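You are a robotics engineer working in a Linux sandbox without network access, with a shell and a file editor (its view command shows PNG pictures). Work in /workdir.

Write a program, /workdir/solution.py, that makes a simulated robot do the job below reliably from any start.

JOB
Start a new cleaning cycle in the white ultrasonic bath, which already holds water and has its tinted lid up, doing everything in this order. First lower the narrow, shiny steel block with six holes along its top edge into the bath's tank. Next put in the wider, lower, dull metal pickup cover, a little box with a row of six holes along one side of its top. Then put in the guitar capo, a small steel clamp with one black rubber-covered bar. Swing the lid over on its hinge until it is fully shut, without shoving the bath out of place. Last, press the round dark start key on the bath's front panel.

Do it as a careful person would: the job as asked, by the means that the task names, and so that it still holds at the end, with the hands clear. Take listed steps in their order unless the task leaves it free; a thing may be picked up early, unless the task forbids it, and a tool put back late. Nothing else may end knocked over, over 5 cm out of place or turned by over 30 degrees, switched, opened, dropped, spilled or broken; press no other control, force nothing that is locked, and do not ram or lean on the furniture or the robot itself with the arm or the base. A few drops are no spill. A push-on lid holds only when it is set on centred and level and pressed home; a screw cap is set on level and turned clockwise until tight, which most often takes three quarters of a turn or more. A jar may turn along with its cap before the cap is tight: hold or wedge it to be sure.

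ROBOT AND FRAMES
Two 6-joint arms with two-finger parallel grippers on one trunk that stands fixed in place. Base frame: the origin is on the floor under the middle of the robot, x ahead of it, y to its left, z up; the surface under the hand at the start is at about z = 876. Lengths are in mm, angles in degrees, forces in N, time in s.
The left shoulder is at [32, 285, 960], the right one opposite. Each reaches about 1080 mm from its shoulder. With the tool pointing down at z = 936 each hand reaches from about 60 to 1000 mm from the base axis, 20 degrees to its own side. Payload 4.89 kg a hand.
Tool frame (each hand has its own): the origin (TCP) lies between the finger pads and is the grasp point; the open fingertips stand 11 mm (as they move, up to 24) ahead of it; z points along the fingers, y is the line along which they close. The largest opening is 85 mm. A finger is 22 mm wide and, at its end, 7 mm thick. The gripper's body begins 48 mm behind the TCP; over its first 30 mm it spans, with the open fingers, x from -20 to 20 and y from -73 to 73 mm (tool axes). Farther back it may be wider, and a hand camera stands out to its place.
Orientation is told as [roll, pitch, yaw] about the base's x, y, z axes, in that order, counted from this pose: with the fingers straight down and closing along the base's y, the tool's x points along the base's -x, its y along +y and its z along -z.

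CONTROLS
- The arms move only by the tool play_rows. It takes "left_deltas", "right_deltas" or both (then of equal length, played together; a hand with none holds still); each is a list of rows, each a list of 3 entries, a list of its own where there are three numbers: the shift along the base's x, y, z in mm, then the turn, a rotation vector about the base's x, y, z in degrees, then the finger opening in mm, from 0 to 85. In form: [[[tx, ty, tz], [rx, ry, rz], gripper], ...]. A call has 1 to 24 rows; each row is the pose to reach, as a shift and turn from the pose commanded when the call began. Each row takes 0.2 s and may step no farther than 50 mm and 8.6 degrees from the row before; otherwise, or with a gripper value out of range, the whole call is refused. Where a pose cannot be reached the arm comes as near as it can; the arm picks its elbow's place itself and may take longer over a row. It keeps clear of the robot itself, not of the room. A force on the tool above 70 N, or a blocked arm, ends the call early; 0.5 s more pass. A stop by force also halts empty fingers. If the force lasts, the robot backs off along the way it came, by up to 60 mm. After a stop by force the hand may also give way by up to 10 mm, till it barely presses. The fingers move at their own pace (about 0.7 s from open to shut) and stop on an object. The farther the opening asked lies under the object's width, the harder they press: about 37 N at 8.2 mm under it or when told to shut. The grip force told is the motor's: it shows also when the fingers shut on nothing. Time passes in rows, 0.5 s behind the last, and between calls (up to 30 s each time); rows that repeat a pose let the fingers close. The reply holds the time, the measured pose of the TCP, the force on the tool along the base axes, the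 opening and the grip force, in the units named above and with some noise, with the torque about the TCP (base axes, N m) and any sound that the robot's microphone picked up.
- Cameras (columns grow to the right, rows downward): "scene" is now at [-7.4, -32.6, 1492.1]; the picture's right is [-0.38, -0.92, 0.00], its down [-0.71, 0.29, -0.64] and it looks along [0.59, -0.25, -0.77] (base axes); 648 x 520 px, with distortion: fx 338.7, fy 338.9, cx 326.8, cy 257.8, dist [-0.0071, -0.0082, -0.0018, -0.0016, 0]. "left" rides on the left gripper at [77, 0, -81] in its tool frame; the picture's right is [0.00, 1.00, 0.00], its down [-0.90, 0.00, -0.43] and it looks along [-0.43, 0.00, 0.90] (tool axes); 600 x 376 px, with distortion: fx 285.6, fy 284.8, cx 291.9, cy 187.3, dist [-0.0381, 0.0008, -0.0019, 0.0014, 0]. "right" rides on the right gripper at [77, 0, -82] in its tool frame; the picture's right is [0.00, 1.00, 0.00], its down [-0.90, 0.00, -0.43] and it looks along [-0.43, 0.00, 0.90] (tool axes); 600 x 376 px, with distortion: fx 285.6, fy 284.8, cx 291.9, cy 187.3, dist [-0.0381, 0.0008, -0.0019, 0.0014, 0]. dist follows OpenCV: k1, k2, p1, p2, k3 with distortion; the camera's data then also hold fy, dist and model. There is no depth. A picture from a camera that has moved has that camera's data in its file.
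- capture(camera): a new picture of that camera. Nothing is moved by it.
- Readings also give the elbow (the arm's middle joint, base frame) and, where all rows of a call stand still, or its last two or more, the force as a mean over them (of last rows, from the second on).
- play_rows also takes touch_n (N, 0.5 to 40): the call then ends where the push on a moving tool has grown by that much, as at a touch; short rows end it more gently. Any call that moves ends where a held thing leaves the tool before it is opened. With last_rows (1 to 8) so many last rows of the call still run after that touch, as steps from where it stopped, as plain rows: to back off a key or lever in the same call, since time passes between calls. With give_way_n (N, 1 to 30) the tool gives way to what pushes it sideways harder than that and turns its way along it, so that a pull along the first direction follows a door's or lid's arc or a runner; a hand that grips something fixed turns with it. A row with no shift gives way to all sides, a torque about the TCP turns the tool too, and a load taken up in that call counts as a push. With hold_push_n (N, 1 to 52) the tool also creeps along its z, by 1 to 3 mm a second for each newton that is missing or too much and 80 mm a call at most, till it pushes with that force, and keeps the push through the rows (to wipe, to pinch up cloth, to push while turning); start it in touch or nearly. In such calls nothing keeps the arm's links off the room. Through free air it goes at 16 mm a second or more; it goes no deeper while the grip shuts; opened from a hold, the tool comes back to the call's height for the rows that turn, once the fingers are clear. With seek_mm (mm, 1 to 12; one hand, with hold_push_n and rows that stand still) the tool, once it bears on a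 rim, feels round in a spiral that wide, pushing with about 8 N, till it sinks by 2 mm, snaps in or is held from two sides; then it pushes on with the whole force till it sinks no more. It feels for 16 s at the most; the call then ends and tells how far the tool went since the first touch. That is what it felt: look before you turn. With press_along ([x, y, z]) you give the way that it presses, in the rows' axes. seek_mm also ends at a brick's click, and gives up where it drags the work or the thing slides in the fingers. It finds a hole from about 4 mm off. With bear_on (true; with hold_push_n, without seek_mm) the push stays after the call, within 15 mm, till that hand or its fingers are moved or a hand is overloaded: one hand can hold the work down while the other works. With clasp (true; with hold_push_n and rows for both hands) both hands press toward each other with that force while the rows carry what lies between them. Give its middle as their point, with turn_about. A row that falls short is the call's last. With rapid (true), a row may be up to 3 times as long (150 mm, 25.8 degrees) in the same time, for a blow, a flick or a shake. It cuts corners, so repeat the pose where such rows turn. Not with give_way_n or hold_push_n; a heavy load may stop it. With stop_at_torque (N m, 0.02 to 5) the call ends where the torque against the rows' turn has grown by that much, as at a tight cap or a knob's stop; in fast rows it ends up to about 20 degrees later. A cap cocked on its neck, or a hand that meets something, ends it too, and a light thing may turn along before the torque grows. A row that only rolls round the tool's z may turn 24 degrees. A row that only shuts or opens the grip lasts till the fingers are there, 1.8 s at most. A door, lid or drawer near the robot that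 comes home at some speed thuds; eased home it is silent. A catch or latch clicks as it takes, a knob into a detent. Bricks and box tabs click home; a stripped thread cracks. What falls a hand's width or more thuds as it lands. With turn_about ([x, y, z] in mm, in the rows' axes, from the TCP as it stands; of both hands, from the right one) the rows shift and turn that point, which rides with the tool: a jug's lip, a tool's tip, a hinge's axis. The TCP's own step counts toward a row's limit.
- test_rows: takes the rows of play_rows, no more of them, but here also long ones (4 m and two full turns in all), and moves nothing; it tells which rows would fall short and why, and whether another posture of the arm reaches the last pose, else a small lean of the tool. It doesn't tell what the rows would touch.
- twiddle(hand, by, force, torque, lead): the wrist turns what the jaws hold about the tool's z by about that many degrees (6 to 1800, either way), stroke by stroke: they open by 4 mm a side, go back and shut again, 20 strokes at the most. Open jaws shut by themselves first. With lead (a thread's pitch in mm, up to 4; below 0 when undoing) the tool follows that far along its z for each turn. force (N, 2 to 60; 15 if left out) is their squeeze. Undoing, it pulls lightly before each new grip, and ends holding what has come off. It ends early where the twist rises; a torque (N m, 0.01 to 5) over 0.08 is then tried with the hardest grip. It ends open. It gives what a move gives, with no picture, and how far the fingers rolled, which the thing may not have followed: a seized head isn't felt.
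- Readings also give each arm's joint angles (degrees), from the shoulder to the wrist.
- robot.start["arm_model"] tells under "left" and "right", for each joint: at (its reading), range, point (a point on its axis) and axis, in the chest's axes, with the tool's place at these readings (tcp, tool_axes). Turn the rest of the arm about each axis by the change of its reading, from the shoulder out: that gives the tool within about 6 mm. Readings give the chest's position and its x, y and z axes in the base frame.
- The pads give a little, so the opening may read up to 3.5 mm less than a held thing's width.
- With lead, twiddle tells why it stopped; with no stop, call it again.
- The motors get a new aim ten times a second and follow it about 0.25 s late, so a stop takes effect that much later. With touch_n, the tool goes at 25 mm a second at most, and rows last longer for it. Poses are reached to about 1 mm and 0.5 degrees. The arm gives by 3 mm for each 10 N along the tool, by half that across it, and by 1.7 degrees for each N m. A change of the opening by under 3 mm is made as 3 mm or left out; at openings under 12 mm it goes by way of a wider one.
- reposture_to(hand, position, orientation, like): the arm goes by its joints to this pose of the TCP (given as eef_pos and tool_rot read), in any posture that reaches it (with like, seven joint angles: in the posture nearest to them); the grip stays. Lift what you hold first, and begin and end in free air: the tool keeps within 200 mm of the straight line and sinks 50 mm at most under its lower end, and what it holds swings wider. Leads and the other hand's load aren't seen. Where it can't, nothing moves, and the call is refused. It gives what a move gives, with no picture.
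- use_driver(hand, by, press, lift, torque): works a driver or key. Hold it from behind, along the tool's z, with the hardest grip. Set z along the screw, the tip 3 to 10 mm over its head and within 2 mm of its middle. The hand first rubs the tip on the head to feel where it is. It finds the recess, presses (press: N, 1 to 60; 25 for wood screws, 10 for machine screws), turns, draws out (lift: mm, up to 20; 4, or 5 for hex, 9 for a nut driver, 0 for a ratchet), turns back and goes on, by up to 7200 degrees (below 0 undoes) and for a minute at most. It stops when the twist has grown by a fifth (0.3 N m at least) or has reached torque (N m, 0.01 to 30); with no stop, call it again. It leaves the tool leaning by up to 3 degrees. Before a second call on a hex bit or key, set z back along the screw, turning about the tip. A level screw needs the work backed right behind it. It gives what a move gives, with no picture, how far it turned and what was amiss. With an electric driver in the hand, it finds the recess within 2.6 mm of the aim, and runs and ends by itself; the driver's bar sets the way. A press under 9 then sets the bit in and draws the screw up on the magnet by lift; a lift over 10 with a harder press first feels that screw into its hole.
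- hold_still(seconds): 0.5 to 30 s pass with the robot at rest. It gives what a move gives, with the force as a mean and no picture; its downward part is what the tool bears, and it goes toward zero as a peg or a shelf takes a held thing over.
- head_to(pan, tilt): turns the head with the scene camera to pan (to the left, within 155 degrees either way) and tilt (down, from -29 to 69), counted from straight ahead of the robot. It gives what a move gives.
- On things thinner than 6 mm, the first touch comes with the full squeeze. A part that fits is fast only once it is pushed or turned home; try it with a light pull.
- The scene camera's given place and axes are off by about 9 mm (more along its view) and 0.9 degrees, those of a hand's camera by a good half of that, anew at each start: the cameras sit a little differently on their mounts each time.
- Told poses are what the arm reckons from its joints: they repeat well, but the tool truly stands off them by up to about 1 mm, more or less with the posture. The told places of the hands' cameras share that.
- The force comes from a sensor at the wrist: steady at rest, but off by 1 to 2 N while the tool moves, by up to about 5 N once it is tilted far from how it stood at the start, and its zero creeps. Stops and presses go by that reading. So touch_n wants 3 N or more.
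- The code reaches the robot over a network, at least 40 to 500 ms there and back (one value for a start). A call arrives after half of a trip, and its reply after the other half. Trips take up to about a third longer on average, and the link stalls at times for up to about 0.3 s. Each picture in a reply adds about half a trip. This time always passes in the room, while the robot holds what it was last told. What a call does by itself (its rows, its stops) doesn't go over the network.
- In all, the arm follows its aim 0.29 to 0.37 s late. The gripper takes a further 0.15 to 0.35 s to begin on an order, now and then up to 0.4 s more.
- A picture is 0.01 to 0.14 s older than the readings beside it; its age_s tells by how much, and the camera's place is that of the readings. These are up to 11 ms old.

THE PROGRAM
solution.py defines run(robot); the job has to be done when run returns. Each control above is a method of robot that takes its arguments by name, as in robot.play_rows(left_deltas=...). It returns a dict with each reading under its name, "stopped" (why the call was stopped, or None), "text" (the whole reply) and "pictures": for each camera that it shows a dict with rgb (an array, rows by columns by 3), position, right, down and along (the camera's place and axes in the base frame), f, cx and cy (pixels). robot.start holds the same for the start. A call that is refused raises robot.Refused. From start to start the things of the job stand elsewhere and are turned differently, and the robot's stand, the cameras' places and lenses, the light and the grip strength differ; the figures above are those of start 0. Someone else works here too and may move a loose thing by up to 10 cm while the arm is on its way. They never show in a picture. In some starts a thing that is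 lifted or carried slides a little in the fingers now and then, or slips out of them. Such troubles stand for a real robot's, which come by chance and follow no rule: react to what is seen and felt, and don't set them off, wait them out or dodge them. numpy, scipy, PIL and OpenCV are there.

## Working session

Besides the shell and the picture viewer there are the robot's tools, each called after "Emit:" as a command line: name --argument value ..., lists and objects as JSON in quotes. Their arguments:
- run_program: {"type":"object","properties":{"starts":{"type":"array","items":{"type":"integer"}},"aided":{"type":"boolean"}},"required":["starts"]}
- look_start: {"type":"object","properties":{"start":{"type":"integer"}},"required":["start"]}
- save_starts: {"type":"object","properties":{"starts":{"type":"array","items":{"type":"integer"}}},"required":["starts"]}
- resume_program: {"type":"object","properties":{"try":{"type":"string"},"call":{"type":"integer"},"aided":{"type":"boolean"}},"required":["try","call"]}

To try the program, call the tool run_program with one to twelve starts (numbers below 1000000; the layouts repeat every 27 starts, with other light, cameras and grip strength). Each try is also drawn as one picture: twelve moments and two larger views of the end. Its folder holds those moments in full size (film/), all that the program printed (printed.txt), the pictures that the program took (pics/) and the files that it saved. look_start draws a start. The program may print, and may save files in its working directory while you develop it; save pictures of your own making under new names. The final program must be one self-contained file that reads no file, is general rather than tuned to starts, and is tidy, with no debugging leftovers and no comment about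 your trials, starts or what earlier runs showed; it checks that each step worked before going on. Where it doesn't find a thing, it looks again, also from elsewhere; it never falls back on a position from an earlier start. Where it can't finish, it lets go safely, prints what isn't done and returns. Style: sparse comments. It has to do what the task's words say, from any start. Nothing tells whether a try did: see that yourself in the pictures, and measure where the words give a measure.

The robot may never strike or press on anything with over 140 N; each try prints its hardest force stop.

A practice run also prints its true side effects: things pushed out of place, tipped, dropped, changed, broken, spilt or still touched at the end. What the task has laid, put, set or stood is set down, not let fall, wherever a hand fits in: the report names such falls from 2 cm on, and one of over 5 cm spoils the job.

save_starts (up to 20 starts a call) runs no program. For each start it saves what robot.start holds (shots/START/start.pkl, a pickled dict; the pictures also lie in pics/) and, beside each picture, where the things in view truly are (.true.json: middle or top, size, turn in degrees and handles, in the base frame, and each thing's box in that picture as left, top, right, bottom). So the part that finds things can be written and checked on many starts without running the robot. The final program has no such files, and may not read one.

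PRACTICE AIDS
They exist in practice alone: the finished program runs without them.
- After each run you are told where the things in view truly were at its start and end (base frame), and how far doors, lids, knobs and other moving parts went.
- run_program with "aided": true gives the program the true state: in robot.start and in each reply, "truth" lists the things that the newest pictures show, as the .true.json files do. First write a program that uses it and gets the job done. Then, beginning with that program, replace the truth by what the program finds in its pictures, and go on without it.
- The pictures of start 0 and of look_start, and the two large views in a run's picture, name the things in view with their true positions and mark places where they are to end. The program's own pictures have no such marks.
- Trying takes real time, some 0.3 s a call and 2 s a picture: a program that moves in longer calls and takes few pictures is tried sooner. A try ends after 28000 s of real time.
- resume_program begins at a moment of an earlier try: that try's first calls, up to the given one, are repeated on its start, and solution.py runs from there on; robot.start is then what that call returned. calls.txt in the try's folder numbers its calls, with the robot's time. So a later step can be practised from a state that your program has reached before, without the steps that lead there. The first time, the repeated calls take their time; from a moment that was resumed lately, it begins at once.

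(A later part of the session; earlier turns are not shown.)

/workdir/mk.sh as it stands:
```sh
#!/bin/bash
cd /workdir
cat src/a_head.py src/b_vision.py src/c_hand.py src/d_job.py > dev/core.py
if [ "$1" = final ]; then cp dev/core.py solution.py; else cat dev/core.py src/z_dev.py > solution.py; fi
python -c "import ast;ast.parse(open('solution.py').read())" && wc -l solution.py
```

Emit:
run_program --starts '[300,301,302,303,304,305,306,307,320,321,322,323]' --aided true

```text
start 300: the program ran to its end; ended at 344 s after 203 calls; force stops 0; side effects: none; picture: runs/026_start300/film.png
truly, at the start (base frame, mm): tremolo block middle [331.0, -140.0, 894.0], turned 40.0 degrees; ultrasonic bath middle [910.0, 90.0, 929.0], turned -90.0 degrees; pickup cover middle [308.0, -28.0, 885.0], turned 48.0 degrees; capo middle [624.0, -843.0, 885.0], turned -90.0 degrees; bath lid middle [962.0, 90.0, 1052.0], turned to 75.0 degrees (shut 0.0, open 100.0); start key middle [842.0, 40.0, 902.0], slid to -0.0 (shut 0.0, open 2.0); fourth tuning key middle [527.0, 70.0, 886.0], turned to -0.0 degrees (shut 0.0, open 360.0); fifth tuning key middle [527.0, 34.0, 886.0], turned to -0.0 degrees (shut 0.0, open 360.0); sixth tuning key middle [527.0, -2.0, 886.0], turned to -0.0 degrees (shut 0.0, open 360.0); oiling tin middle [540.0, 200.0, 882.0], turned -90.0 degrees; third tuning key middle [633.0, 70.0, 886.0], turned to 0.0 degrees (shut 0.0, open 360.0); second tuning key middle [633.0, 34.0, 886.0], turned to 0.0 degrees (shut 0.0, open 360.0); press lever middle [734.0, 368.0, 1142.0], turned to -0.0 degrees (shut 0.0, open 110.0); first tuning key middle [633.0, -2.0, 886.0], turned to 0.0 degrees (shut 0.0, open 360.0); guitar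 neck middle [580.0, -207.0, 891.0], turned 90.0 degrees; fret middle [680.0, 250.0, 900.0], slid to 0.0 (shut 0.0, open 2.0)
truly, at the end (base frame, mm): tremolo block middle [913.0, 139.0, 943.0], turned 0.0 degrees; ultrasonic bath middle [910.0, 90.0, 929.0], turned -90.0 degrees; bath lid middle [908.0, 90.0, 986.0], turned to -0.0 degrees (shut 0.0, open 100.0); start key middle [842.0, 40.0, 902.0], slid to -0.0 (shut 0.0, open 2.0); felt rubbing block middle [520.0, -610.0, 891.0], turned -10.0 degrees; press ram middle [670.0, 400.0, 1012.0], slid to 0.0 (shut 0.0, open 24.0); press lever middle [734.0, 368.0, 1142.0], turned to -0.0 degrees (shut 0.0, open 110.0)
truly, parts that move: bath lid turns from 0 (shut) to 100 (open) degrees: 75 at the start, -0 to 75 on the way, -0 at the end; start key slides from 0 (shut) to 2 (open) mm: -0 at the start, -0 to 1.5 on the way, -0 at the end; fourth tuning key turns from 0 (shut) to 360 (open) degrees: -0 at the start, -0 to -0 on the way, -0 at the end; fifth tuning key turns from 0 (shut) to 360 (open) degrees: -0 at the start, -0 to -0 on the way, -0 at the end; sixth tuning key turns from 0 (shut) to 360 (open) degrees: -0 at the start, -0 to -0 on the way, -0 at the end; third tuning key turns from 0 (shut) to 360 (open) degrees: 0 at the start, 0 to 0 on the way, 0 at the end; second tuning key turns from 0 (shut) to 360 (open) degrees: 0 at the start, 0 to 0 on the way, 0 at the end; press lever turns from 0 (shut) to 110 (open) degrees: -0 at the start, -0 to -0 on the way, -0 at the end
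Done.

start 301: the program ran to its end; ended at 343 s after 200 calls; force stops 0; side effects: none; picture: runs/026_start301/film.png
truly, at the start (base frame, mm): tremolo block middle [361.0, -147.0, 894.0], turned 11.0 degrees; ultrasonic bath middle [910.0, 140.0, 929.0], turned -90.0 degrees; pickup cover middle [449.0, 237.0, 885.0], turned 58.0 degrees; capo middle [617.0, -660.0, 885.0], turned 91.0 degrees; bath lid middle [962.0, 140.0, 1052.0], turned to 75.0 degrees (shut 0.0, open 100.0); start key middle [842.0, 90.0, 902.0], slid to -0.0 (shut 0.0, open 2.0); fourth tuning key middle [527.0, 120.0, 886.0], turned to -0.0 degrees (shut 0.0, open 360.0); fifth tuning key middle [527.0, 84.0, 886.0], turned to -0.0 degrees (shut 0.0, open 360.0); oiling tin middle [540.0, 250.0, 882.0], turned -90.0 degrees; sixth tuning key middle [527.0, 48.0, 886.0], turned to -0.0 degrees (shut 0.0, open 360.0); press lever middle [734.0, 418.0, 1142.0], turned to -0.0 degrees (shut 0.0, open 110.0); third tuning key middle [633.0, 120.0, 886.0], turned to 0.0 degrees (shut 0.0, open 360.0); second tuning key middle [633.0, 84.0, 886.0], turned to 0.0 degrees (shut 0.0, open 360.0); first tuning key middle [633.0, 48.0, 886.0], turned to 0.0 degrees (shut 0.0, open 360.0); press ram middle [670.0, 450.0, 1012.0], slid to 0.0 (shut 0.0, open 24.0); fret middle [680.0, 300.0, 900.0], slid to 0.0 (shut 0.0, open 2.0)
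truly, at the end (base frame, mm): tremolo block middle [914.0, 189.0, 943.0], turned 0.0 degrees; ultrasonic bath middle [910.0, 140.0, 929.0], turned -90.0 degrees; bath lid middle [908.0, 140.0, 986.0], turned to -0.0 degrees (shut 0.0, open 100.0); start key middle [842.0, 90.0, 902.0], slid to -0.0 (shut 0.0, open 2.0); felt rubbing block middle [520.0, -560.0, 891.0], turned -10.0 degrees; press ram middle [670.0, 450.0, 1012.0], slid to 0.0 (shut 0.0, open 24.0); press lever middle [734.0, 418.0, 1142.0], turned to -0.0 degrees (shut 0.0, open 110.0)
truly, parts that move: bath lid turns from 0 (shut) to 100 (open) degrees: 75 at the start, -0 to 75 on the way, -0 at the end; start key slides from 0 (shut) to 2 (open) mm: -0 at the start, -0 to 1.5 on the way, -0 at the end; fourth tuning key turns from 0 (shut) to 360 (open) degrees: -0 at the start, -0 to -0 on the way, -0 at the end; fifth tuning key turns from 0 (shut) to 360 (open) degrees: -0 at the start, -0 to -0 on the way, -0 at the end; sixth tuning key turns from 0 (shut) to 360 (open) degrees: -0 at the start, -0 to -0 on the way, -0 at the end; press lever turns from 0 (shut) to 110 (open) degrees: -0 at the start, -0 to -0 on the way, -0 at the end; third tuning key turns from 0 (shut) to 360 (open) degrees: 0 at the start, 0 to 0 on the way, 0 at the end; second tuning key turns from 0 (shut) to 360 (open) degrees: 0 at the start, 0 to 0 on the way, 0 at the end
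Done.

start 302: the program ran to its end; ended at 355 s after 202 calls; force stops 0; side effects: none; picture: runs/026_start302/film.png
truly, at the start (base frame, mm): tremolo block middle [359.0, 9.0, 894.0], turned -122.0 degrees; ultrasonic bath middle [910.0, 90.0, 929.0], turned -90.0 degrees; pickup cover middle [263.0, -49.0, 885.0], turned -108.0 degrees; capo middle [480.0, -726.0, 885.0], turned -120.0 degrees; bath lid middle [962.0, 90.0, 1052.0], turned to 75.0 degrees (shut 0.0, open 100.0); start key middle [842.0, 40.0, 902.0], slid to -0.0 (shut 0.0, open 2.0); guitar neck middle [580.0, -207.0, 891.0], turned 90.0 degrees; sixth tuning key middle [527.0, -2.0, 886.0], turned to -0.0 degrees (shut 0.0, open 360.0); fifth tuning key middle [527.0, 34.0, 886.0], turned to -0.0 degrees (shut 0.0, open 360.0); fourth tuning key middle [527.0, 70.0, 886.0], turned to -0.0 degrees (shut 0.0, open 360.0); first tuning key middle [633.0, -2.0, 886.0], turned to 0.0 degrees (shut 0.0, open 360.0); jack soldering jig middle [700.0, -170.0, 891.0], turned -80.0 degrees; control plate middle [660.0, -50.0, 877.0], turned -86.0 degrees; oiling tin middle [540.0, 200.0, 882.0], turned -90.0 degrees
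truly, at the end (base frame, mm): tremolo block middle [915.0, 141.0, 943.0], turned -180.0 degrees; ultrasonic bath middle [911.0, 90.0, 929.0], turned -90.0 degrees; bath lid middle [909.0, 90.0, 986.0], turned to -0.0 degrees (shut 0.0, open 100.0); start key middle [843.0, 39.0, 902.0], slid to -0.0 (shut 0.0, open 2.0); felt rubbing block middle [520.0, -610.0, 891.0], turned -10.0 degrees; press ram middle [670.0, 400.0, 1012.0], slid to 0.0 (shut 0.0, open 24.0); press lever middle [734.0, 368.0, 1142.0], turned to -0.0 degrees (shut 0.0, open 110.0)
truly, parts that move: bath lid turns from 0 (shut) to 100 (open) degrees: 75 at the start, -0 to 75 on the way, -0 at the end; start key slides from 0 (shut) to 2 (open) mm: -0 at the start, -0 to 1.5 on the way, -0 at the end; sixth tuning key turns from 0 (shut) to 360 (open) degrees: -0 at the start, -0 to -0 on the way, -0 at the end; fifth tuning key turns from 0 (shut) to 360 (open) degrees: -0 at the start, -0 to -0 on the way, -0 at the end; fourth tuning key turns from 0 (shut) to 360 (open) degrees: -0 at the start, -0 to -0 on the way, -0 at the end; first tuning key turns from 0 (shut) to 360 (open) degrees: 0 at the start, 0 to 0 on the way, 0 at the end; capo jaw turns from 10 (shut) to -8 (open) degrees: -0 at the start, -0 to -0 on the way, 0 at the end; third tuning key turns from 0 (shut) to 360 (open) degrees: 0 at the start, 0 to 0 on the way, 0 at the end
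Done.

start 303: the program ran to its end; ended at 425 s after 215 calls; force stops 0; side effects: none; picture: runs/026_start303/film.png
truly, at the start (base frame, mm): tremolo block middle [439.0, -76.0, 894.0], turned -125.0 degrees; ultrasonic bath middle [960.0, 90.0, 929.0], turned -90.0 degrees; pickup cover middle [428.0, 289.0, 885.0], turned 21.0 degrees; capo middle [674.0, -843.0, 885.0], turned -90.0 degrees; bath lid middle [1012.0, 90.0, 1052.0], turned to 75.0 degrees (shut 0.0, open 100.0); start key middle [892.0, 40.0, 902.0], slid to -0.0 (shut 0.0, open 2.0); press lever middle [784.0, 368.0, 1142.0], turned to -0.0 degrees (shut 0.0, open 110.0); oiling tin middle [590.0, 200.0, 882.0], turned -90.0 degrees; fourth tuning key middle [577.0, 70.0, 886.0], turned to -0.0 degrees (shut 0.0, open 360.0); press ram middle [720.0, 400.0, 1012.0], slid to 0.0 (shut 0.0, open 24.0); fifth tuning key middle [577.0, 34.0, 886.0], turned to -0.0 degrees (shut 0.0, open 360.0)
truly, at the end (base frame, mm): tremolo block middle [964.0, 140.0, 943.0], turned -180.0 degrees; ultrasonic bath middle [960.0, 90.0, 929.0], turned -90.0 degrees; bath lid middle [958.0, 90.0, 986.0], turned to -0.0 degrees (shut 0.0, open 100.0); start key middle [892.0, 40.0, 902.0], slid to -0.0 (shut 0.0, open 2.0); felt rubbing block middle [570.0, -610.0, 891.0], turned -10.0 degrees
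truly, parts that move: bath lid turns from 0 (shut) to 100 (open) degrees: 75 at the start, -0 to 75 on the way, -0 at the end; start key slides from 0 (shut) to 2 (open) mm: -0 at the start, -0 to 1.5 on the way, -0 at the end; press lever turns from 0 (shut) to 110 (open) degrees: -0 at the start, -0 to -0 on the way, -0 at the end; fourth tuning key turns from 0 (shut) to 360 (open) degrees: -0 at the start, -0 to -0 on the way, -0 at the end; press ram slides from 0 (shut) to 24 (open) mm: 0 at the start, 0 to 0 on the way, 0 at the end; fifth tuning key turns from 0 (shut) to 360 (open) degrees: -0 at the start, -0 to -0 on the way, -0 at the end; sixth tuning key turns from 0 (shut) to 360 (open) degrees: -0 at the start, -0 to -0 on the way, -0 at the end; third tuning key turns from 0 (shut) to 360 (open) degrees: 0 at the start, 0 to 0 on the way, 0 at the end
Done.

start 304: the program ran to its end; ended at 384 s after 242 calls; force stops 0; side effects: none; picture: runs/026_start304/film.png
truly, at the start (base frame, mm): tremolo block middle [361.0, 82.0, 894.0], turned 86.0 degrees; ultrasonic bath middle [954.0, 353.0, 929.0], turned -84.0 degrees; pickup cover middle [278.0, 336.0, 885.0], turned -125.0 degrees; capo middle [419.0, -472.0, 885.0], turned -172.0 degrees; bath lid middle [1006.0, 358.0, 1052.0], turned to 74.8 degrees (shut 0.0, open 100.0); start key middle [892.0, 296.0, 902.0], slid to -0.0 (shut 0.0, open 2.0); fourth tuning key middle [527.0, 370.0, 886.0], turned to -0.0 degrees (shut 0.0, open 360.0); fifth tuning key middle [527.0, 334.0, 886.0], turned to -0.0 degrees (shut 0.0, open 360.0); sixth tuning key middle [527.0, 298.0, 886.0], turned to -0.0 degrees (shut 0.0, open 360.0); oiling tin middle [540.0, 500.0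, 882.0], turned -90.0 degrees; press lever middle [734.0, 668.0, 1142.0], turned to -0.0 degrees (shut 0.0, open 110.0); third tuning key middle [633.0, 370.0, 886.0], turned to 0.0 degrees (shut 0.0, open 360.0); guitar neck middle [580.0, 93.0, 891.0], turned 90.0 degrees; second tuning key middle [633.0, 334.0, 886.0], turned to 0.0 degrees (shut 0.0, open 360.0); first tuning key middle [633.0, 298.0, 886.0], turned to 0.0 degrees (shut 0.0, open 360.0); fret middle [680.0, 550.0, 900.0], slid to 0.0 (shut 0.0, open 2.0)
truly, at the end (base frame, mm): tremolo block middle [955.0, 405.0, 943.0], turned 6.0 degrees; ultrasonic bath middle [955.0, 353.0, 929.0], turned -84.0 degrees; bath lid middle [953.0, 353.0, 986.0], turned to -0.0 degrees (shut 0.0, open 100.0); start key middle [893.0, 296.0, 902.0], slid to -0.0 (shut 0.0, open 2.0); press lever middle [734.0, 668.0, 1142.0], turned to -0.0 degrees (shut 0.0, open 110.0); oiling tin middle [540.0, 500.0, 882.0], turned -90.0 degrees; guitar body middle [373.0, -764.0, 907.0], turned -90.0 degrees; press ram middle [670.0, 700.0, 1012.0], slid to 0.0 (shut 0.0, open 24.0); black wire middle [457.0, -817.0, 929.0]; brown wire middle [452.0, -835.0, 933.0]; earbud middle [600.0, -605.0, 886.0], turned -90.0 degrees; truss rod wrench middle [613.0, -496.0, 885.0], turned 177.0 degrees; vape pen middle [661.0, -520.0, 931.0], turned -85.0 degrees; fourth tuning key middle [527.0, 370.0, 886.0], turned to -0.0 degrees (shut 0.0, open 360.0); guitar pick middle [604.0, -627.0, 880.0], turned -90.0 degrees
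truly, parts that move: bath lid turns from 0 (shut) to 100 (open) degrees: 74.8 at the start, -0 to 74.8 on the way, -0 at the end; start key slides from 0 (shut) to 2 (open) mm: -0 at the start, -0 to 1.5 on the way, -0 at the end; fourth tuning key turns from 0 (shut) to 360 (open) degrees: -0 at the start, -0 to -0 on the way, -0 at the end; fifth tuning key turns from 0 (shut) to 360 (open) degrees: -0 at the start, -0 to -0 on the way, -0 at the end; sixth tuning key turns from 0 (shut) to 360 (open) degrees: -0 at the start, -0 to -0 on the way, -0 at the end; press lever turns from 0 (shut) to 110 (open) degrees: -0 at the start, -0 to -0 on the way, -0 at the end; third tuning key turns from 0 (shut) to 360 (open) degrees: 0 at the start, 0 to 0 on the way, 0 at the end; second tuning key turns from 0 (shut) to 360 (open) degrees: 0 at the start, 0 to 0 on the way, 0 at the end
Trouble: the steel block slipped out of the fingers.
Done.

start 305: the program ran to its end; ended at 326 s after 200 calls; force stops 0; side effects: none; picture: runs/026_start305/film.png
truly, at the start (base frame, mm): tremolo block middle [447.0, 230.0, 894.0], turned 6.0 degrees; ultrasonic bath middle [969.0, 373.0, 929.0], turned -85.0 degrees; pickup cover middle [451.0, 161.0, 885.0], turned 2.0 degrees; capo middle [453.0, -485.0, 885.0], turned 21.0 degrees; bath lid middle [1021.0, 377.0, 1052.0], turned to 74.8 degrees (shut 0.0, open 100.0); start key middle [905.0, 318.0, 902.0], slid to -0.0 (shut 0.0, open 2.0); press lever middle [734.0, 668.0, 1142.0], turned to -0.0 degrees (shut 0.0, open 110.0); fourth tuning key middle [527.0, 370.0, 886.0], turned to -0.0 degrees (shut 0.0, open 360.0); fifth tuning key middle [527.0, 334.0, 886.0], turned to -0.0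 degrees (shut 0.0, open 360.0); oiling tin middle [540.0, 500.0, 882.0], turned -90.0 degrees; sixth tuning key middle [527.0, 298.0, 886.0], turned to -0.0 degrees (shut 0.0, open 360.0); third tuning key middle [633.0, 370.0, 886.0], turned to 0.0 degrees (shut 0.0, open 360.0); second tuning key middle [633.0, 334.0, 886.0], turned to 0.0 degrees (shut 0.0, open 360.0); first tuning key middle [633.0, 298.0, 886.0], turned to 0.0 degrees (shut 0.0, open 360.0); press ram middle [670.0, 700.0, 1012.0], slid to 0.0 (shut 0.0, open 24.0); fret middle [680.0, 550.0, 900.0], slid to 0.0 (shut 0.0, open 2.0)
truly, at the end (base frame, mm): tremolo block middle [970.0, 424.0, 943.0], turned 4.0 degrees; ultrasonic bath middle [969.0, 373.0, 929.0], turned -85.0 degrees; bath lid middle [967.0, 373.0, 986.0], turned to -0.0 degrees (shut 0.0, open 100.0); start key middle [905.0, 318.0, 902.0], slid to -0.0 (shut 0.0, open 2.0); oiling tin middle [540.0, 500.0, 882.0], turned -90.0 degrees; guitar body middle [373.0, -763.0, 907.0], turned -90.0 degrees; press ram middle [670.0, 700.0, 1012.0], slid to 0.0 (shut 0.0, open 24.0); black wire middle [458.0, -817.0, 929.0]; brown wire middle [453.0, -835.0, 933.0]; earbud middle [600.0, -605.0, 886.0], turned -90.0 degrees; truss rod wrench middle [613.0, -496.0, 885.0], turned 177.0 degrees; fourth tuning key middle [527.0, 370.0, 886.0], turned to -0.0 degrees (shut 0.0, open 360.0); vape pen middle [662.0, -520.0, 931.0], turned -85.0 degrees; guitar pick middle [604.0, -627.0, 880.0], turned -90.0 degrees
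truly, parts that move: bath lid turns from 0 (shut) to 100 (open) degrees: 74.8 at the start, -0 to 74.8 on the way, -0 at the end; start key slides from 0 (shut) to 2 (open) mm: -0 at the start, -0 to 1.5 on the way, -0 at the end; press lever turns from 0 (shut) to 110 (open) degrees: -0 at the start, -0 to -0 on the way, -0 at the end; fourth tuning key turns from 0 (shut) to 360 (open) degrees: -0 at the start, -0 to -0 on the way, -0 at the end; fifth tuning key turns from 0 (shut) to 360 (open) degrees: -0 at the start, -0 to -0 on the way, -0 at the end; sixth tuning key turns from 0 (shut) to 360 (open) degrees: -0 at the start, -0 to -0 on the way, -0 at the end; third tuning key turns from 0 (shut) to 360 (open) degrees: 0 at the start, 0 to 0 on the way, 0 at the end; second tuning key turns from 0 (shut) to 360 (open) degrees: 0 at the start, 0 to 0 on the way, 0 at the end
Done.

start 306: the program ran to its end; ended at 336 s after 195 calls; force stops 0; side effects: none; picture: runs/026_start306/film.png
truly, at the start (base frame, mm): tremolo block middle [335.0, 191.0, 894.0], turned -166.0 degrees; ultrasonic bath middle [910.0, 140.0, 929.0], turned -90.0 degrees; pickup cover middle [447.0, -60.0, 885.0], turned -92.0 degrees; capo middle [462.0, -706.0, 885.0], turned 59.0 degrees; bath lid middle [962.0, 140.0, 1052.0], turned to 75.0 degrees (shut 0.0, open 100.0); start key middle [842.0, 90.0, 902.0], slid to -0.0 (shut 0.0, open 2.0); guitar neck middle [580.0, -157.0, 891.0], turned 90.0 degrees
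truly, at the end (base frame, mm): tremolo block middle [915.0, 190.0, 943.0], turned 180.0 degrees; ultrasonic bath middle [910.0, 140.0, 929.0], turned -90.0 degrees; bath lid middle [908.0, 140.0, 986.0], turned to -0.0 degrees (shut 0.0, open 100.0); start key middle [842.0, 90.0, 902.0], slid to -0.0 (shut 0.0, open 2.0); felt rubbing block middle [520.0, -560.0, 891.0], turned -10.0 degrees; press ram middle [670.0, 450.0, 1012.0], slid to 0.0 (shut 0.0, open 24.0); press lever middle [734.0, 418.0, 1142.0], turned to -0.0 degrees (shut 0.0, open 110.0)
truly, parts that move: bath lid turns from 0 (shut) to 100 (open) degrees: 75 at the start, -0 to 75 on the way, -0 at the end; start key slides from 0 (shut) to 2 (open) mm: -0 at the start, -0 to 1.5 on the way, -0 at the end; capo jaw turns from 10 (shut) to -8 (open) degrees: -0 at the start, -0 to -0 on the way, -0 at the end; fifth tuning key turns from 0 (shut) to 360 (open) degrees: -0 at the start, -0 to -0 on the way, -0 at the end; fourth tuning key turns from 0 (shut) to 360 (open) degrees: -0 at the start, -0 to -0 on the way, -0 at the end; sixth tuning key turns from 0 (shut) to 360 (open) degrees: -0 at the start, -0 to -0 on the way, -0 at the end; second tuning key turns from 0 (shut) to 360 (open) degrees: 0 at the start, 0 to 0 on the way, 0 at the end; third tuning key turns from 0 (shut) to 360 (open) degrees: 0 at the start, 0 to 0 on the way, 0 at the end
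Done.

start 307: the program ran to its end; ended at 336 s after 201 calls; force stops 0; side effects: none; picture: runs/026_start307/film.png
truly, at the start (base frame, mm): tremolo block middle [355.0, 12.0, 894.0], turned -123.0 degrees; ultrasonic bath middle [910.0, 90.0, 929.0], turned -90.0 degrees; pickup cover middle [419.0, 223.0, 885.0], turned -66.0 degrees; capo middle [624.0, -843.0, 885.0], turned -90.0 degrees; bath lid middle [962.0, 90.0, 1052.0], turned to 75.0 degrees (shut 0.0, open 100.0); start key middle [842.0, 40.0, 902.0], slid to -0.0 (shut 0.0, open 2.0); oiling tin middle [540.0, 200.0, 882.0], turned -90.0 degrees; fourth tuning key middle [527.0, 70.0, 886.0], turned to -0.0 degrees (shut 0.0, open 360.0); fifth tuning key middle [527.0, 34.0, 886.0], turned to -0.0 degrees (shut 0.0, open 360.0); press lever middle [734.0, 368.0, 1142.0], turned to -0.0 degrees (shut 0.0, open 110.0); sixth tuning key middle [527.0, -2.0, 886.0], turned to -0.0 degrees (shut 0.0, open 360.0); third tuning key middle [633.0, 70.0, 886.0], turned to 0.0 degrees (shut 0.0, open 360.0); press ram middle [670.0, 400.0, 1012.0], slid to 0.0 (shut 0.0, open 24.0); second tuning key middle [633.0, 34.0, 886.0], turned to 0.0 degrees (shut 0.0, open 360.0); fret middle [680.0, 250.0, 900.0], slid to 0.0 (shut 0.0, open 2.0); first tuning key middle [633.0, -2.0, 886.0], turned to 0.0 degrees (shut 0.0, open 360.0)
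truly, at the end (base frame, mm): tremolo block middle [916.0, 142.0, 943.0], turned 179.0 degrees; ultrasonic bath middle [910.0, 90.0, 929.0], turned -90.0 degrees; bath lid middle [908.0, 90.0, 986.0], turned to -0.0 degrees (shut 0.0, open 100.0); start key middle [842.0, 40.0, 902.0], slid to -0.0 (shut 0.0, open 2.0); felt rubbing block middle [520.0, -610.0, 891.0], turned -10.0 degrees; press ram middle [670.0, 400.0, 1012.0], slid to 0.0 (shut 0.0, open 24.0); press lever middle [734.0, 368.0, 1142.0], turned to -0.0 degrees (shut 0.0, open 110.0)
truly, parts that move: bath lid turns from 0 (shut) to 100 (open) degrees: 75 at the start, -0 to 75 on the way, -0 at the end; start key slides from 0 (shut) to 2 (open) mm: -0 at the start, -0 to 1.5 on the way, -0 at the end; fourth tuning key turns from 0 (shut) to 360 (open) degrees: -0 at the start, -0 to -0 on the way, -0 at the end; fifth tuning key turns from 0 (shut) to 360 (open) degrees: -0 at the start, -0 to -0 on the way, -0 at the end; press lever turns from 0 (shut) to 110 (open) degrees: -0 at the start, -0 to -0 on the way, -0 at the end; sixth tuning key turns from 0 (shut) to 360 (open) degrees: -0 at the start, -0 to -0 on the way, -0 at the end; third tuning key turns from 0 (shut) to 360 (open) degrees: 0 at the start, 0 to 0 on the way, 0 at the end; press ram slides from 0 (shut) to 24 (open) mm: 0 at the start, 0 to 0 on the way, 0 at the end
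Done.

start 320: the program ran to its end; ended at 344 s after 199 calls; force stops 0; side effects: none; picture: runs/026_start320/film.png
truly, at the start (base frame, mm): tremolo block middle [262.0, 12.0, 894.0], turned 110.0 degrees; ultrasonic bath middle [910.0, 40.0, 929.0], turned -90.0 degrees; pickup cover middle [469.0, 11.0, 885.0], turned 46.0 degrees; capo middle [624.0, -780.0, 885.0], turned 98.0 degrees; bath lid middle [962.0, 40.0, 1052.0], turned to 75.0 degrees (shut 0.0, open 100.0); start key middle [842.0, -10.0, 902.0], slid to -0.0 (shut 0.0, open 2.0); fourth tuning key middle [527.0, 20.0, 886.0], turned to -0.0 degrees (shut 0.0, open 360.0); oiling tin middle [540.0, 150.0, 882.0], turned -90.0 degrees; fifth tuning key middle [527.0, -16.0, 886.0], turned to -0.0 degrees (shut 0.0, open 360.0); sixth tuning key middle [527.0, -52.0, 886.0], turned to -0.0 degrees (shut 0.0, open 360.0); press lever middle [734.0, 318.0, 1142.0], turned to -0.0 degrees (shut 0.0, open 110.0); third tuning key middle [633.0, 20.0, 886.0], turned to 0.0 degrees (shut 0.0, open 360.0); second tuning key middle [633.0, -16.0, 886.0], turned to 0.0 degrees (shut 0.0, open 360.0); press ram middle [670.0, 350.0, 1012.0], slid to 0.0 (shut 0.0, open 24.0)
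truly, at the end (base frame, mm): tremolo block middle [913.0, 92.0, 943.0], turned 0.0 degrees; ultrasonic bath middle [910.0, 40.0, 929.0], turned -90.0 degrees; bath lid middle [908.0, 40.0, 986.0], turned to -0.0 degrees (shut 0.0, open 100.0); start key middle [842.0, -10.0, 902.0], slid to -0.0 (shut 0.0, open 2.0); felt rubbing block middle [520.0, -660.0, 891.0], turned -10.0 degrees; press ram middle [670.0, 350.0, 1012.0], slid to 0.0 (shut 0.0, open 24.0)
truly, parts that move: bath lid turns from 0 (shut) to 100 (open) degrees: 75 at the start, -0 to 75 on the way, -0 at the end; start key slides from 0 (shut) to 2 (open) mm: -0 at the start, -0 to 1.5 on the way, -0 at the end; fourth tuning key turns from 0 (shut) to 360 (open) degrees: -0 at the start, -0 to -0 on the way, -0 at the end; fifth tuning key turns from 0 (shut) to 360 (open) degrees: -0 at the start, -0 to -0 on the way, -0 at the end; sixth tuning key turns from 0 (shut) to 360 (open) degrees: -0 at the start, -0 to -0 on the way, -0 at the end; press lever turns from 0 (shut) to 110 (open) degrees: -0 at the start, -0 to -0 on the way, -0 at the end; third tuning key turns from 0 (shut) to 360 (open) degrees: 0 at the start, 0 to 0 on the way, 0 at the end; second tuning key turns from 0 (shut) to 360 (open) degrees: 0 at the start, 0 to 0 on the way, 0 at the end
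Done.

start 321: the program ran to its end; ended at 401 s after 254 calls; force stops 0; side effects: none; picture: runs/026_start321/film.png
truly, at the start (base frame, mm): tremolo block middle [359.0, -204.0, 894.0], turned -85.0 degrees; ultrasonic bath middle [910.0, 40.0, 929.0], turned -90.0 degrees; pickup cover middle [262.0, 16.0, 885.0], turned 156.0 degrees; capo middle [624.0, -893.0, 885.0], turned -90.0 degrees; bath lid middle [962.0, 40.0, 1052.0], turned to 75.0 degrees (shut 0.0, open 100.0); start key middle [842.0, -10.0, 902.0], slid to -0.0 (shut 0.0, open 2.0); fourth tuning key middle [527.0, 20.0, 886.0], turned to -0.0 degrees (shut 0.0, open 360.0); oiling tin middle [540.0, 150.0, 882.0], turned -90.0 degrees; fifth tuning key middle [527.0, -16.0, 886.0], turned to -0.0 degrees (shut 0.0, open 360.0); sixth tuning key middle [527.0, -52.0, 886.0], turned to -0.0 degrees (shut 0.0, open 360.0); press lever middle [734.0, 318.0, 1142.0], turned to -0.0 degrees (shut 0.0, open 110.0)
truly, at the end (base frame, mm): tremolo block middle [914.0, 90.0, 943.0], turned 1.0 degrees; ultrasonic bath middle [911.0, 39.0, 929.0], turned -90.0 degrees; bath lid middle [909.0, 39.0, 986.0], turned to -0.0 degrees (shut 0.0, open 100.0); start key middle [843.0, -11.0, 902.0], slid to -0.0 (shut 0.0, open 2.0); felt rubbing block middle [520.0, -660.0, 891.0], turned -10.0 degrees; press ram middle [670.0, 350.0, 1012.0], slid to 0.0 (shut 0.0, open 24.0)
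truly, parts that move: bath lid turns from 0 (shut) to 100 (open) degrees: 75 at the start, -0 to 75 on the way, -0 at the end; start key slides from 0 (shut) to 2 (open) mm: -0 at the start, -0 to 1.5 on the way, -0 at the end; fourth tuning key turns from 0 (shut) to 360 (open) degrees: -0 at the start, -0 to -0 on the way, -0 at the end; fifth tuning key turns from 0 (shut) to 360 (open) degrees: -0 at the start, -0 to -0 on the way, -0 at the end; sixth tuning key turns from 0 (shut) to 360 (open) degrees: -0 at the start, -0 to -0 on the way, -0 at the end; press lever turns from 0 (shut) to 110 (open) degrees: -0 at the start, -0 to -0 on the way, -0 at the end; third tuning key turns from 0 (shut) to 360 (open) degrees: 0 at the start, 0 to 0 on the way, 0 at the end; second tuning key turns from 0 (shut) to 360 (open) degrees: 0 at the start, 0 to 0 on the way, 0 at the end
Trouble: the grip on the pickup cover missed.
Done.

start 322: the program ran to its end; ended at 374 s after 224 calls; force stops 0; side effects: none; picture: runs/026_start322/film.png
truly, at the start (base frame, mm): tremolo block middle [275.0, 15.0, 894.0], turned -25.0 degrees; ultrasonic bath middle [910.0, 90.0, 929.0], turned -90.0 degrees; pickup cover middle [467.0, -30.0, 885.0], turned -103.0 degrees; capo middle [671.0, -695.0, 885.0], turned 173.0 degrees; bath lid middle [962.0, 90.0, 1052.0], turned to 75.0 degrees (shut 0.0, open 100.0); start key middle [842.0, 40.0, 902.0], slid to -0.0 (shut 0.0, open 2.0); press lever middle [734.0, 368.0, 1142.0], turned to -0.0 degrees (shut 0.0, open 110.0); oiling tin middle [540.0, 200.0, 882.0], turned -90.0 degrees; fourth tuning key middle [527.0, 70.0, 886.0], turned to -0.0 degrees (shut 0.0, open 360.0); press ram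 middle [670.0, 400.0, 1012.0], slid to 0.0 (shut 0.0, open 24.0); fifth tuning key middle [527.0, 34.0, 886.0], turned to -0.0 degrees (shut 0.0, open 360.0); sixth tuning key middle [527.0, -2.0, 886.0], turned to -0.0 degrees (shut 0.0, open 360.0); guitar neck middle [580.0, -207.0, 891.0], turned 90.0 degrees; third tuning key middle [633.0, 70.0, 886.0], turned to 0.0 degrees (shut 0.0, open 360.0); fret middle [680.0, 250.0, 900.0], slid to 0.0 (shut 0.0, open 2.0); second tuning key middle [633.0, 34.0, 886.0], turned to 0.0 degrees (shut 0.0, open 360.0)
truly, at the end (base frame, mm): tremolo block middle [915.0, 141.0, 943.0], turned 0.0 degrees; ultrasonic bath middle [911.0, 90.0, 929.0], turned -90.0 degrees; bath lid middle [909.0, 90.0, 986.0], turned to -0.0 degrees (shut 0.0, open 100.0); start key middle [843.0, 40.0, 902.0], slid to -0.0 (shut 0.0, open 2.0); felt rubbing block middle [520.0, -610.0, 891.0], turned -10.0 degrees; press ram middle [670.0, 400.0, 1012.0], slid to 0.0 (shut 0.0, open 24.0); press lever middle [734.0, 368.0, 1142.0], turned to -0.0 degrees (shut 0.0, open 110.0)
truly, parts that move: bath lid turns from 0 (shut) to 100 (open) degrees: 75 at the start, -0 to 75 on the way, -0 at the end; start key slides from 0 (shut) to 2 (open) mm: -0 at the start, -0 to 1.5 on the way, -0 at the end; press lever turns from 0 (shut) to 110 (open) degrees: -0 at the start, -0 to -0 on the way, -0 at the end; fourth tuning key turns from 0 (shut) to 360 (open) degrees: -0 at the start, -0 to -0 on the way, -0 at the end; press ram slides from 0 (shut) to 24 (open) mm: 0 at the start, 0 to 0 on the way, 0 at the end; fifth tuning key turns from 0 (shut) to 360 (open) degrees: -0 at the start, -0 to -0 on the way, -0 at the end; sixth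 tuning key turns from 0 (shut) to 360 (open) degrees: -0 at the start, -0 to -0 on the way, -0 at the end; third tuning key turns from 0 (shut) to 360 (open) degrees: 0 at the start, 0 to 0 on the way, 0 at the end
Trouble: the fingers met something beside the capo.
Done.

start 323: the program ran to its end; ended at 404 s after 220 calls; force stops 0; side effects: none; picture: runs/026_start323/film.png
truly, at the start (base frame, mm): tremolo block middle [314.0, -103.0, 894.0], turned 103.0 degrees; ultrasonic bath middle [910.0, 140.0, 929.0], turned -90.0 degrees; pickup cover middle [446.0, 243.0, 885.0], turned 135.0 degrees; capo middle [517.0, -684.0, 885.0], turned 4.0 degrees; bath lid middle [962.0, 140.0, 1052.0], turned to 75.0 degrees (shut 0.0, open 100.0); start key middle [842.0, 90.0, 902.0], slid to -0.0 (shut 0.0, open 2.0); guitar neck middle [580.0, -157.0, 891.0], turned 90.0 degrees; sixth tuning key middle [527.0, 48.0, 886.0], turned to -0.0 degrees (shut 0.0, open 360.0); fifth tuning key middle [527.0, 84.0, 886.0], turned to -0.0 degrees (shut 0.0, open 360.0); jack soldering jig middle [700.0, -120.0, 891.0], turned -80.0 degrees; first tuning key middle [633.0, 48.0, 886.0], turned to 0.0 degrees (shut 0.0, open 360.0); control plate middle [660.0, 0.0, 877.0], turned -86.0 degrees; fourth tuning key middle [527.0, 120.0, 886.0], turned to -0.0 degrees (shut 0.0, open 360.0); solder spool middle [703.0, -228.0, 890.0], turned -130.0 degrees; second tuning key middle [633.0, 84.0, 886.0], turned to 0.0 degrees (shut 0.0, open 360.0); third tuning key middle [633.0, 120.0, 886.0], turned to 0.0 degrees (shut 0.0, open 360.0)
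truly, at the end (base frame, mm): tremolo block middle [914.0, 192.0, 943.0], turned 179.0 degrees; ultrasonic bath middle [910.0, 140.0, 929.0], turned -90.0 degrees; bath lid middle [908.0, 140.0, 986.0], turned to -0.0 degrees (shut 0.0, open 100.0); start key middle [842.0, 90.0, 902.0], slid to -0.0 (shut 0.0, open 2.0); felt rubbing block middle [520.0, -560.0, 891.0], turned -10.0 degrees; press ram middle [670.0, 450.0, 1012.0], slid to 0.0 (shut 0.0, open 24.0); press lever middle [734.0, 418.0, 1142.0], turned to -0.0 degrees (shut 0.0, open 110.0)
truly, parts that move: bath lid turns from 0 (shut) to 100 (open) degrees: 75 at the start, -0 to 75 on the way, -0 at the end; start key slides from 0 (shut) to 2 (open) mm: -0 at the start, -0 to 1.5 on the way, -0 at the end; sixth tuning key turns from 0 (shut) to 360 (open) degrees: -0 at the start, -0 to -0 on the way, -0 at the end; fifth tuning key turns from 0 (shut) to 360 (open) degrees: -0 at the start, -0 to -0 on the way, -0 at the end; first tuning key turns from 0 (shut) to 360 (open) degrees: 0 at the start, 0 to 0 on the way, 0 at the end; fourth tuning key turns from 0 (shut) to 360 (open) degrees: -0 at the start, -0 to -0 on the way, -0 at the end; second tuning key turns from 0 (shut) to 360 (open) degrees: 0 at the start, 0 to 0 on the way, 0 at the end; third tuning key turns from 0 (shut) to 360 (open) degrees: 0 at the start, 0 to 0 on the way, 0 at the end
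Trouble: the grip on the pickup cover missed.
Done.
```

```bash
cd /workdir && ./mk.sh final && wc -l solution.py && diff solution.py dev/solution_020.py; ls; ls dev | head -80
```

```text
1152 solution.py
1152 solution.py
1027c1027
<     def make_room(self, name, lean):
---
>     def make_room(self, end, lean):
1032c1032
<         hand, end = self.main, TANK_ENDS[name]
---
>         hand = self.main
1039c1039
<             hand.feel(heel_at(19, height), speed=20, touch=5 if name == BLOCK else 3.5)
---
>             hand.feel(heel_at(19, height), speed=20, touch=3.5)
1056c1056
<             self.make_room(name, lean)
---
>             self.make_room(end, lean)
dev
mk.sh
pics
runs
shots
solution.py
src
start0
v
aided1.py
ba.py
base.py
cal.pkl
cam.py
core.py
data.py
ed.py
exp1.py
fitbath.py
grip.py
kin.py
lg.py
mont.py
motion.py
near.py
ov1.py
ov2.py
ov3.py
show.py
solution_020.py
src_v1
st.py
sub.py
summ.py
summ2.py
t1.py
t10.py
t11.py
t2.py
t3.py
t4.py
t5.py
t6.py
t7.py
t8.py
t9.py
t_capo.py
t_ch.py
t_sl.py
tanks.py
tbath.py
tcal.py
tcapo.py
tile.py
topple.py
tout.py
tplan.py
trow.py
tslide.py
tster.py
vcapo.py
vcapo2.py
vision.py
```

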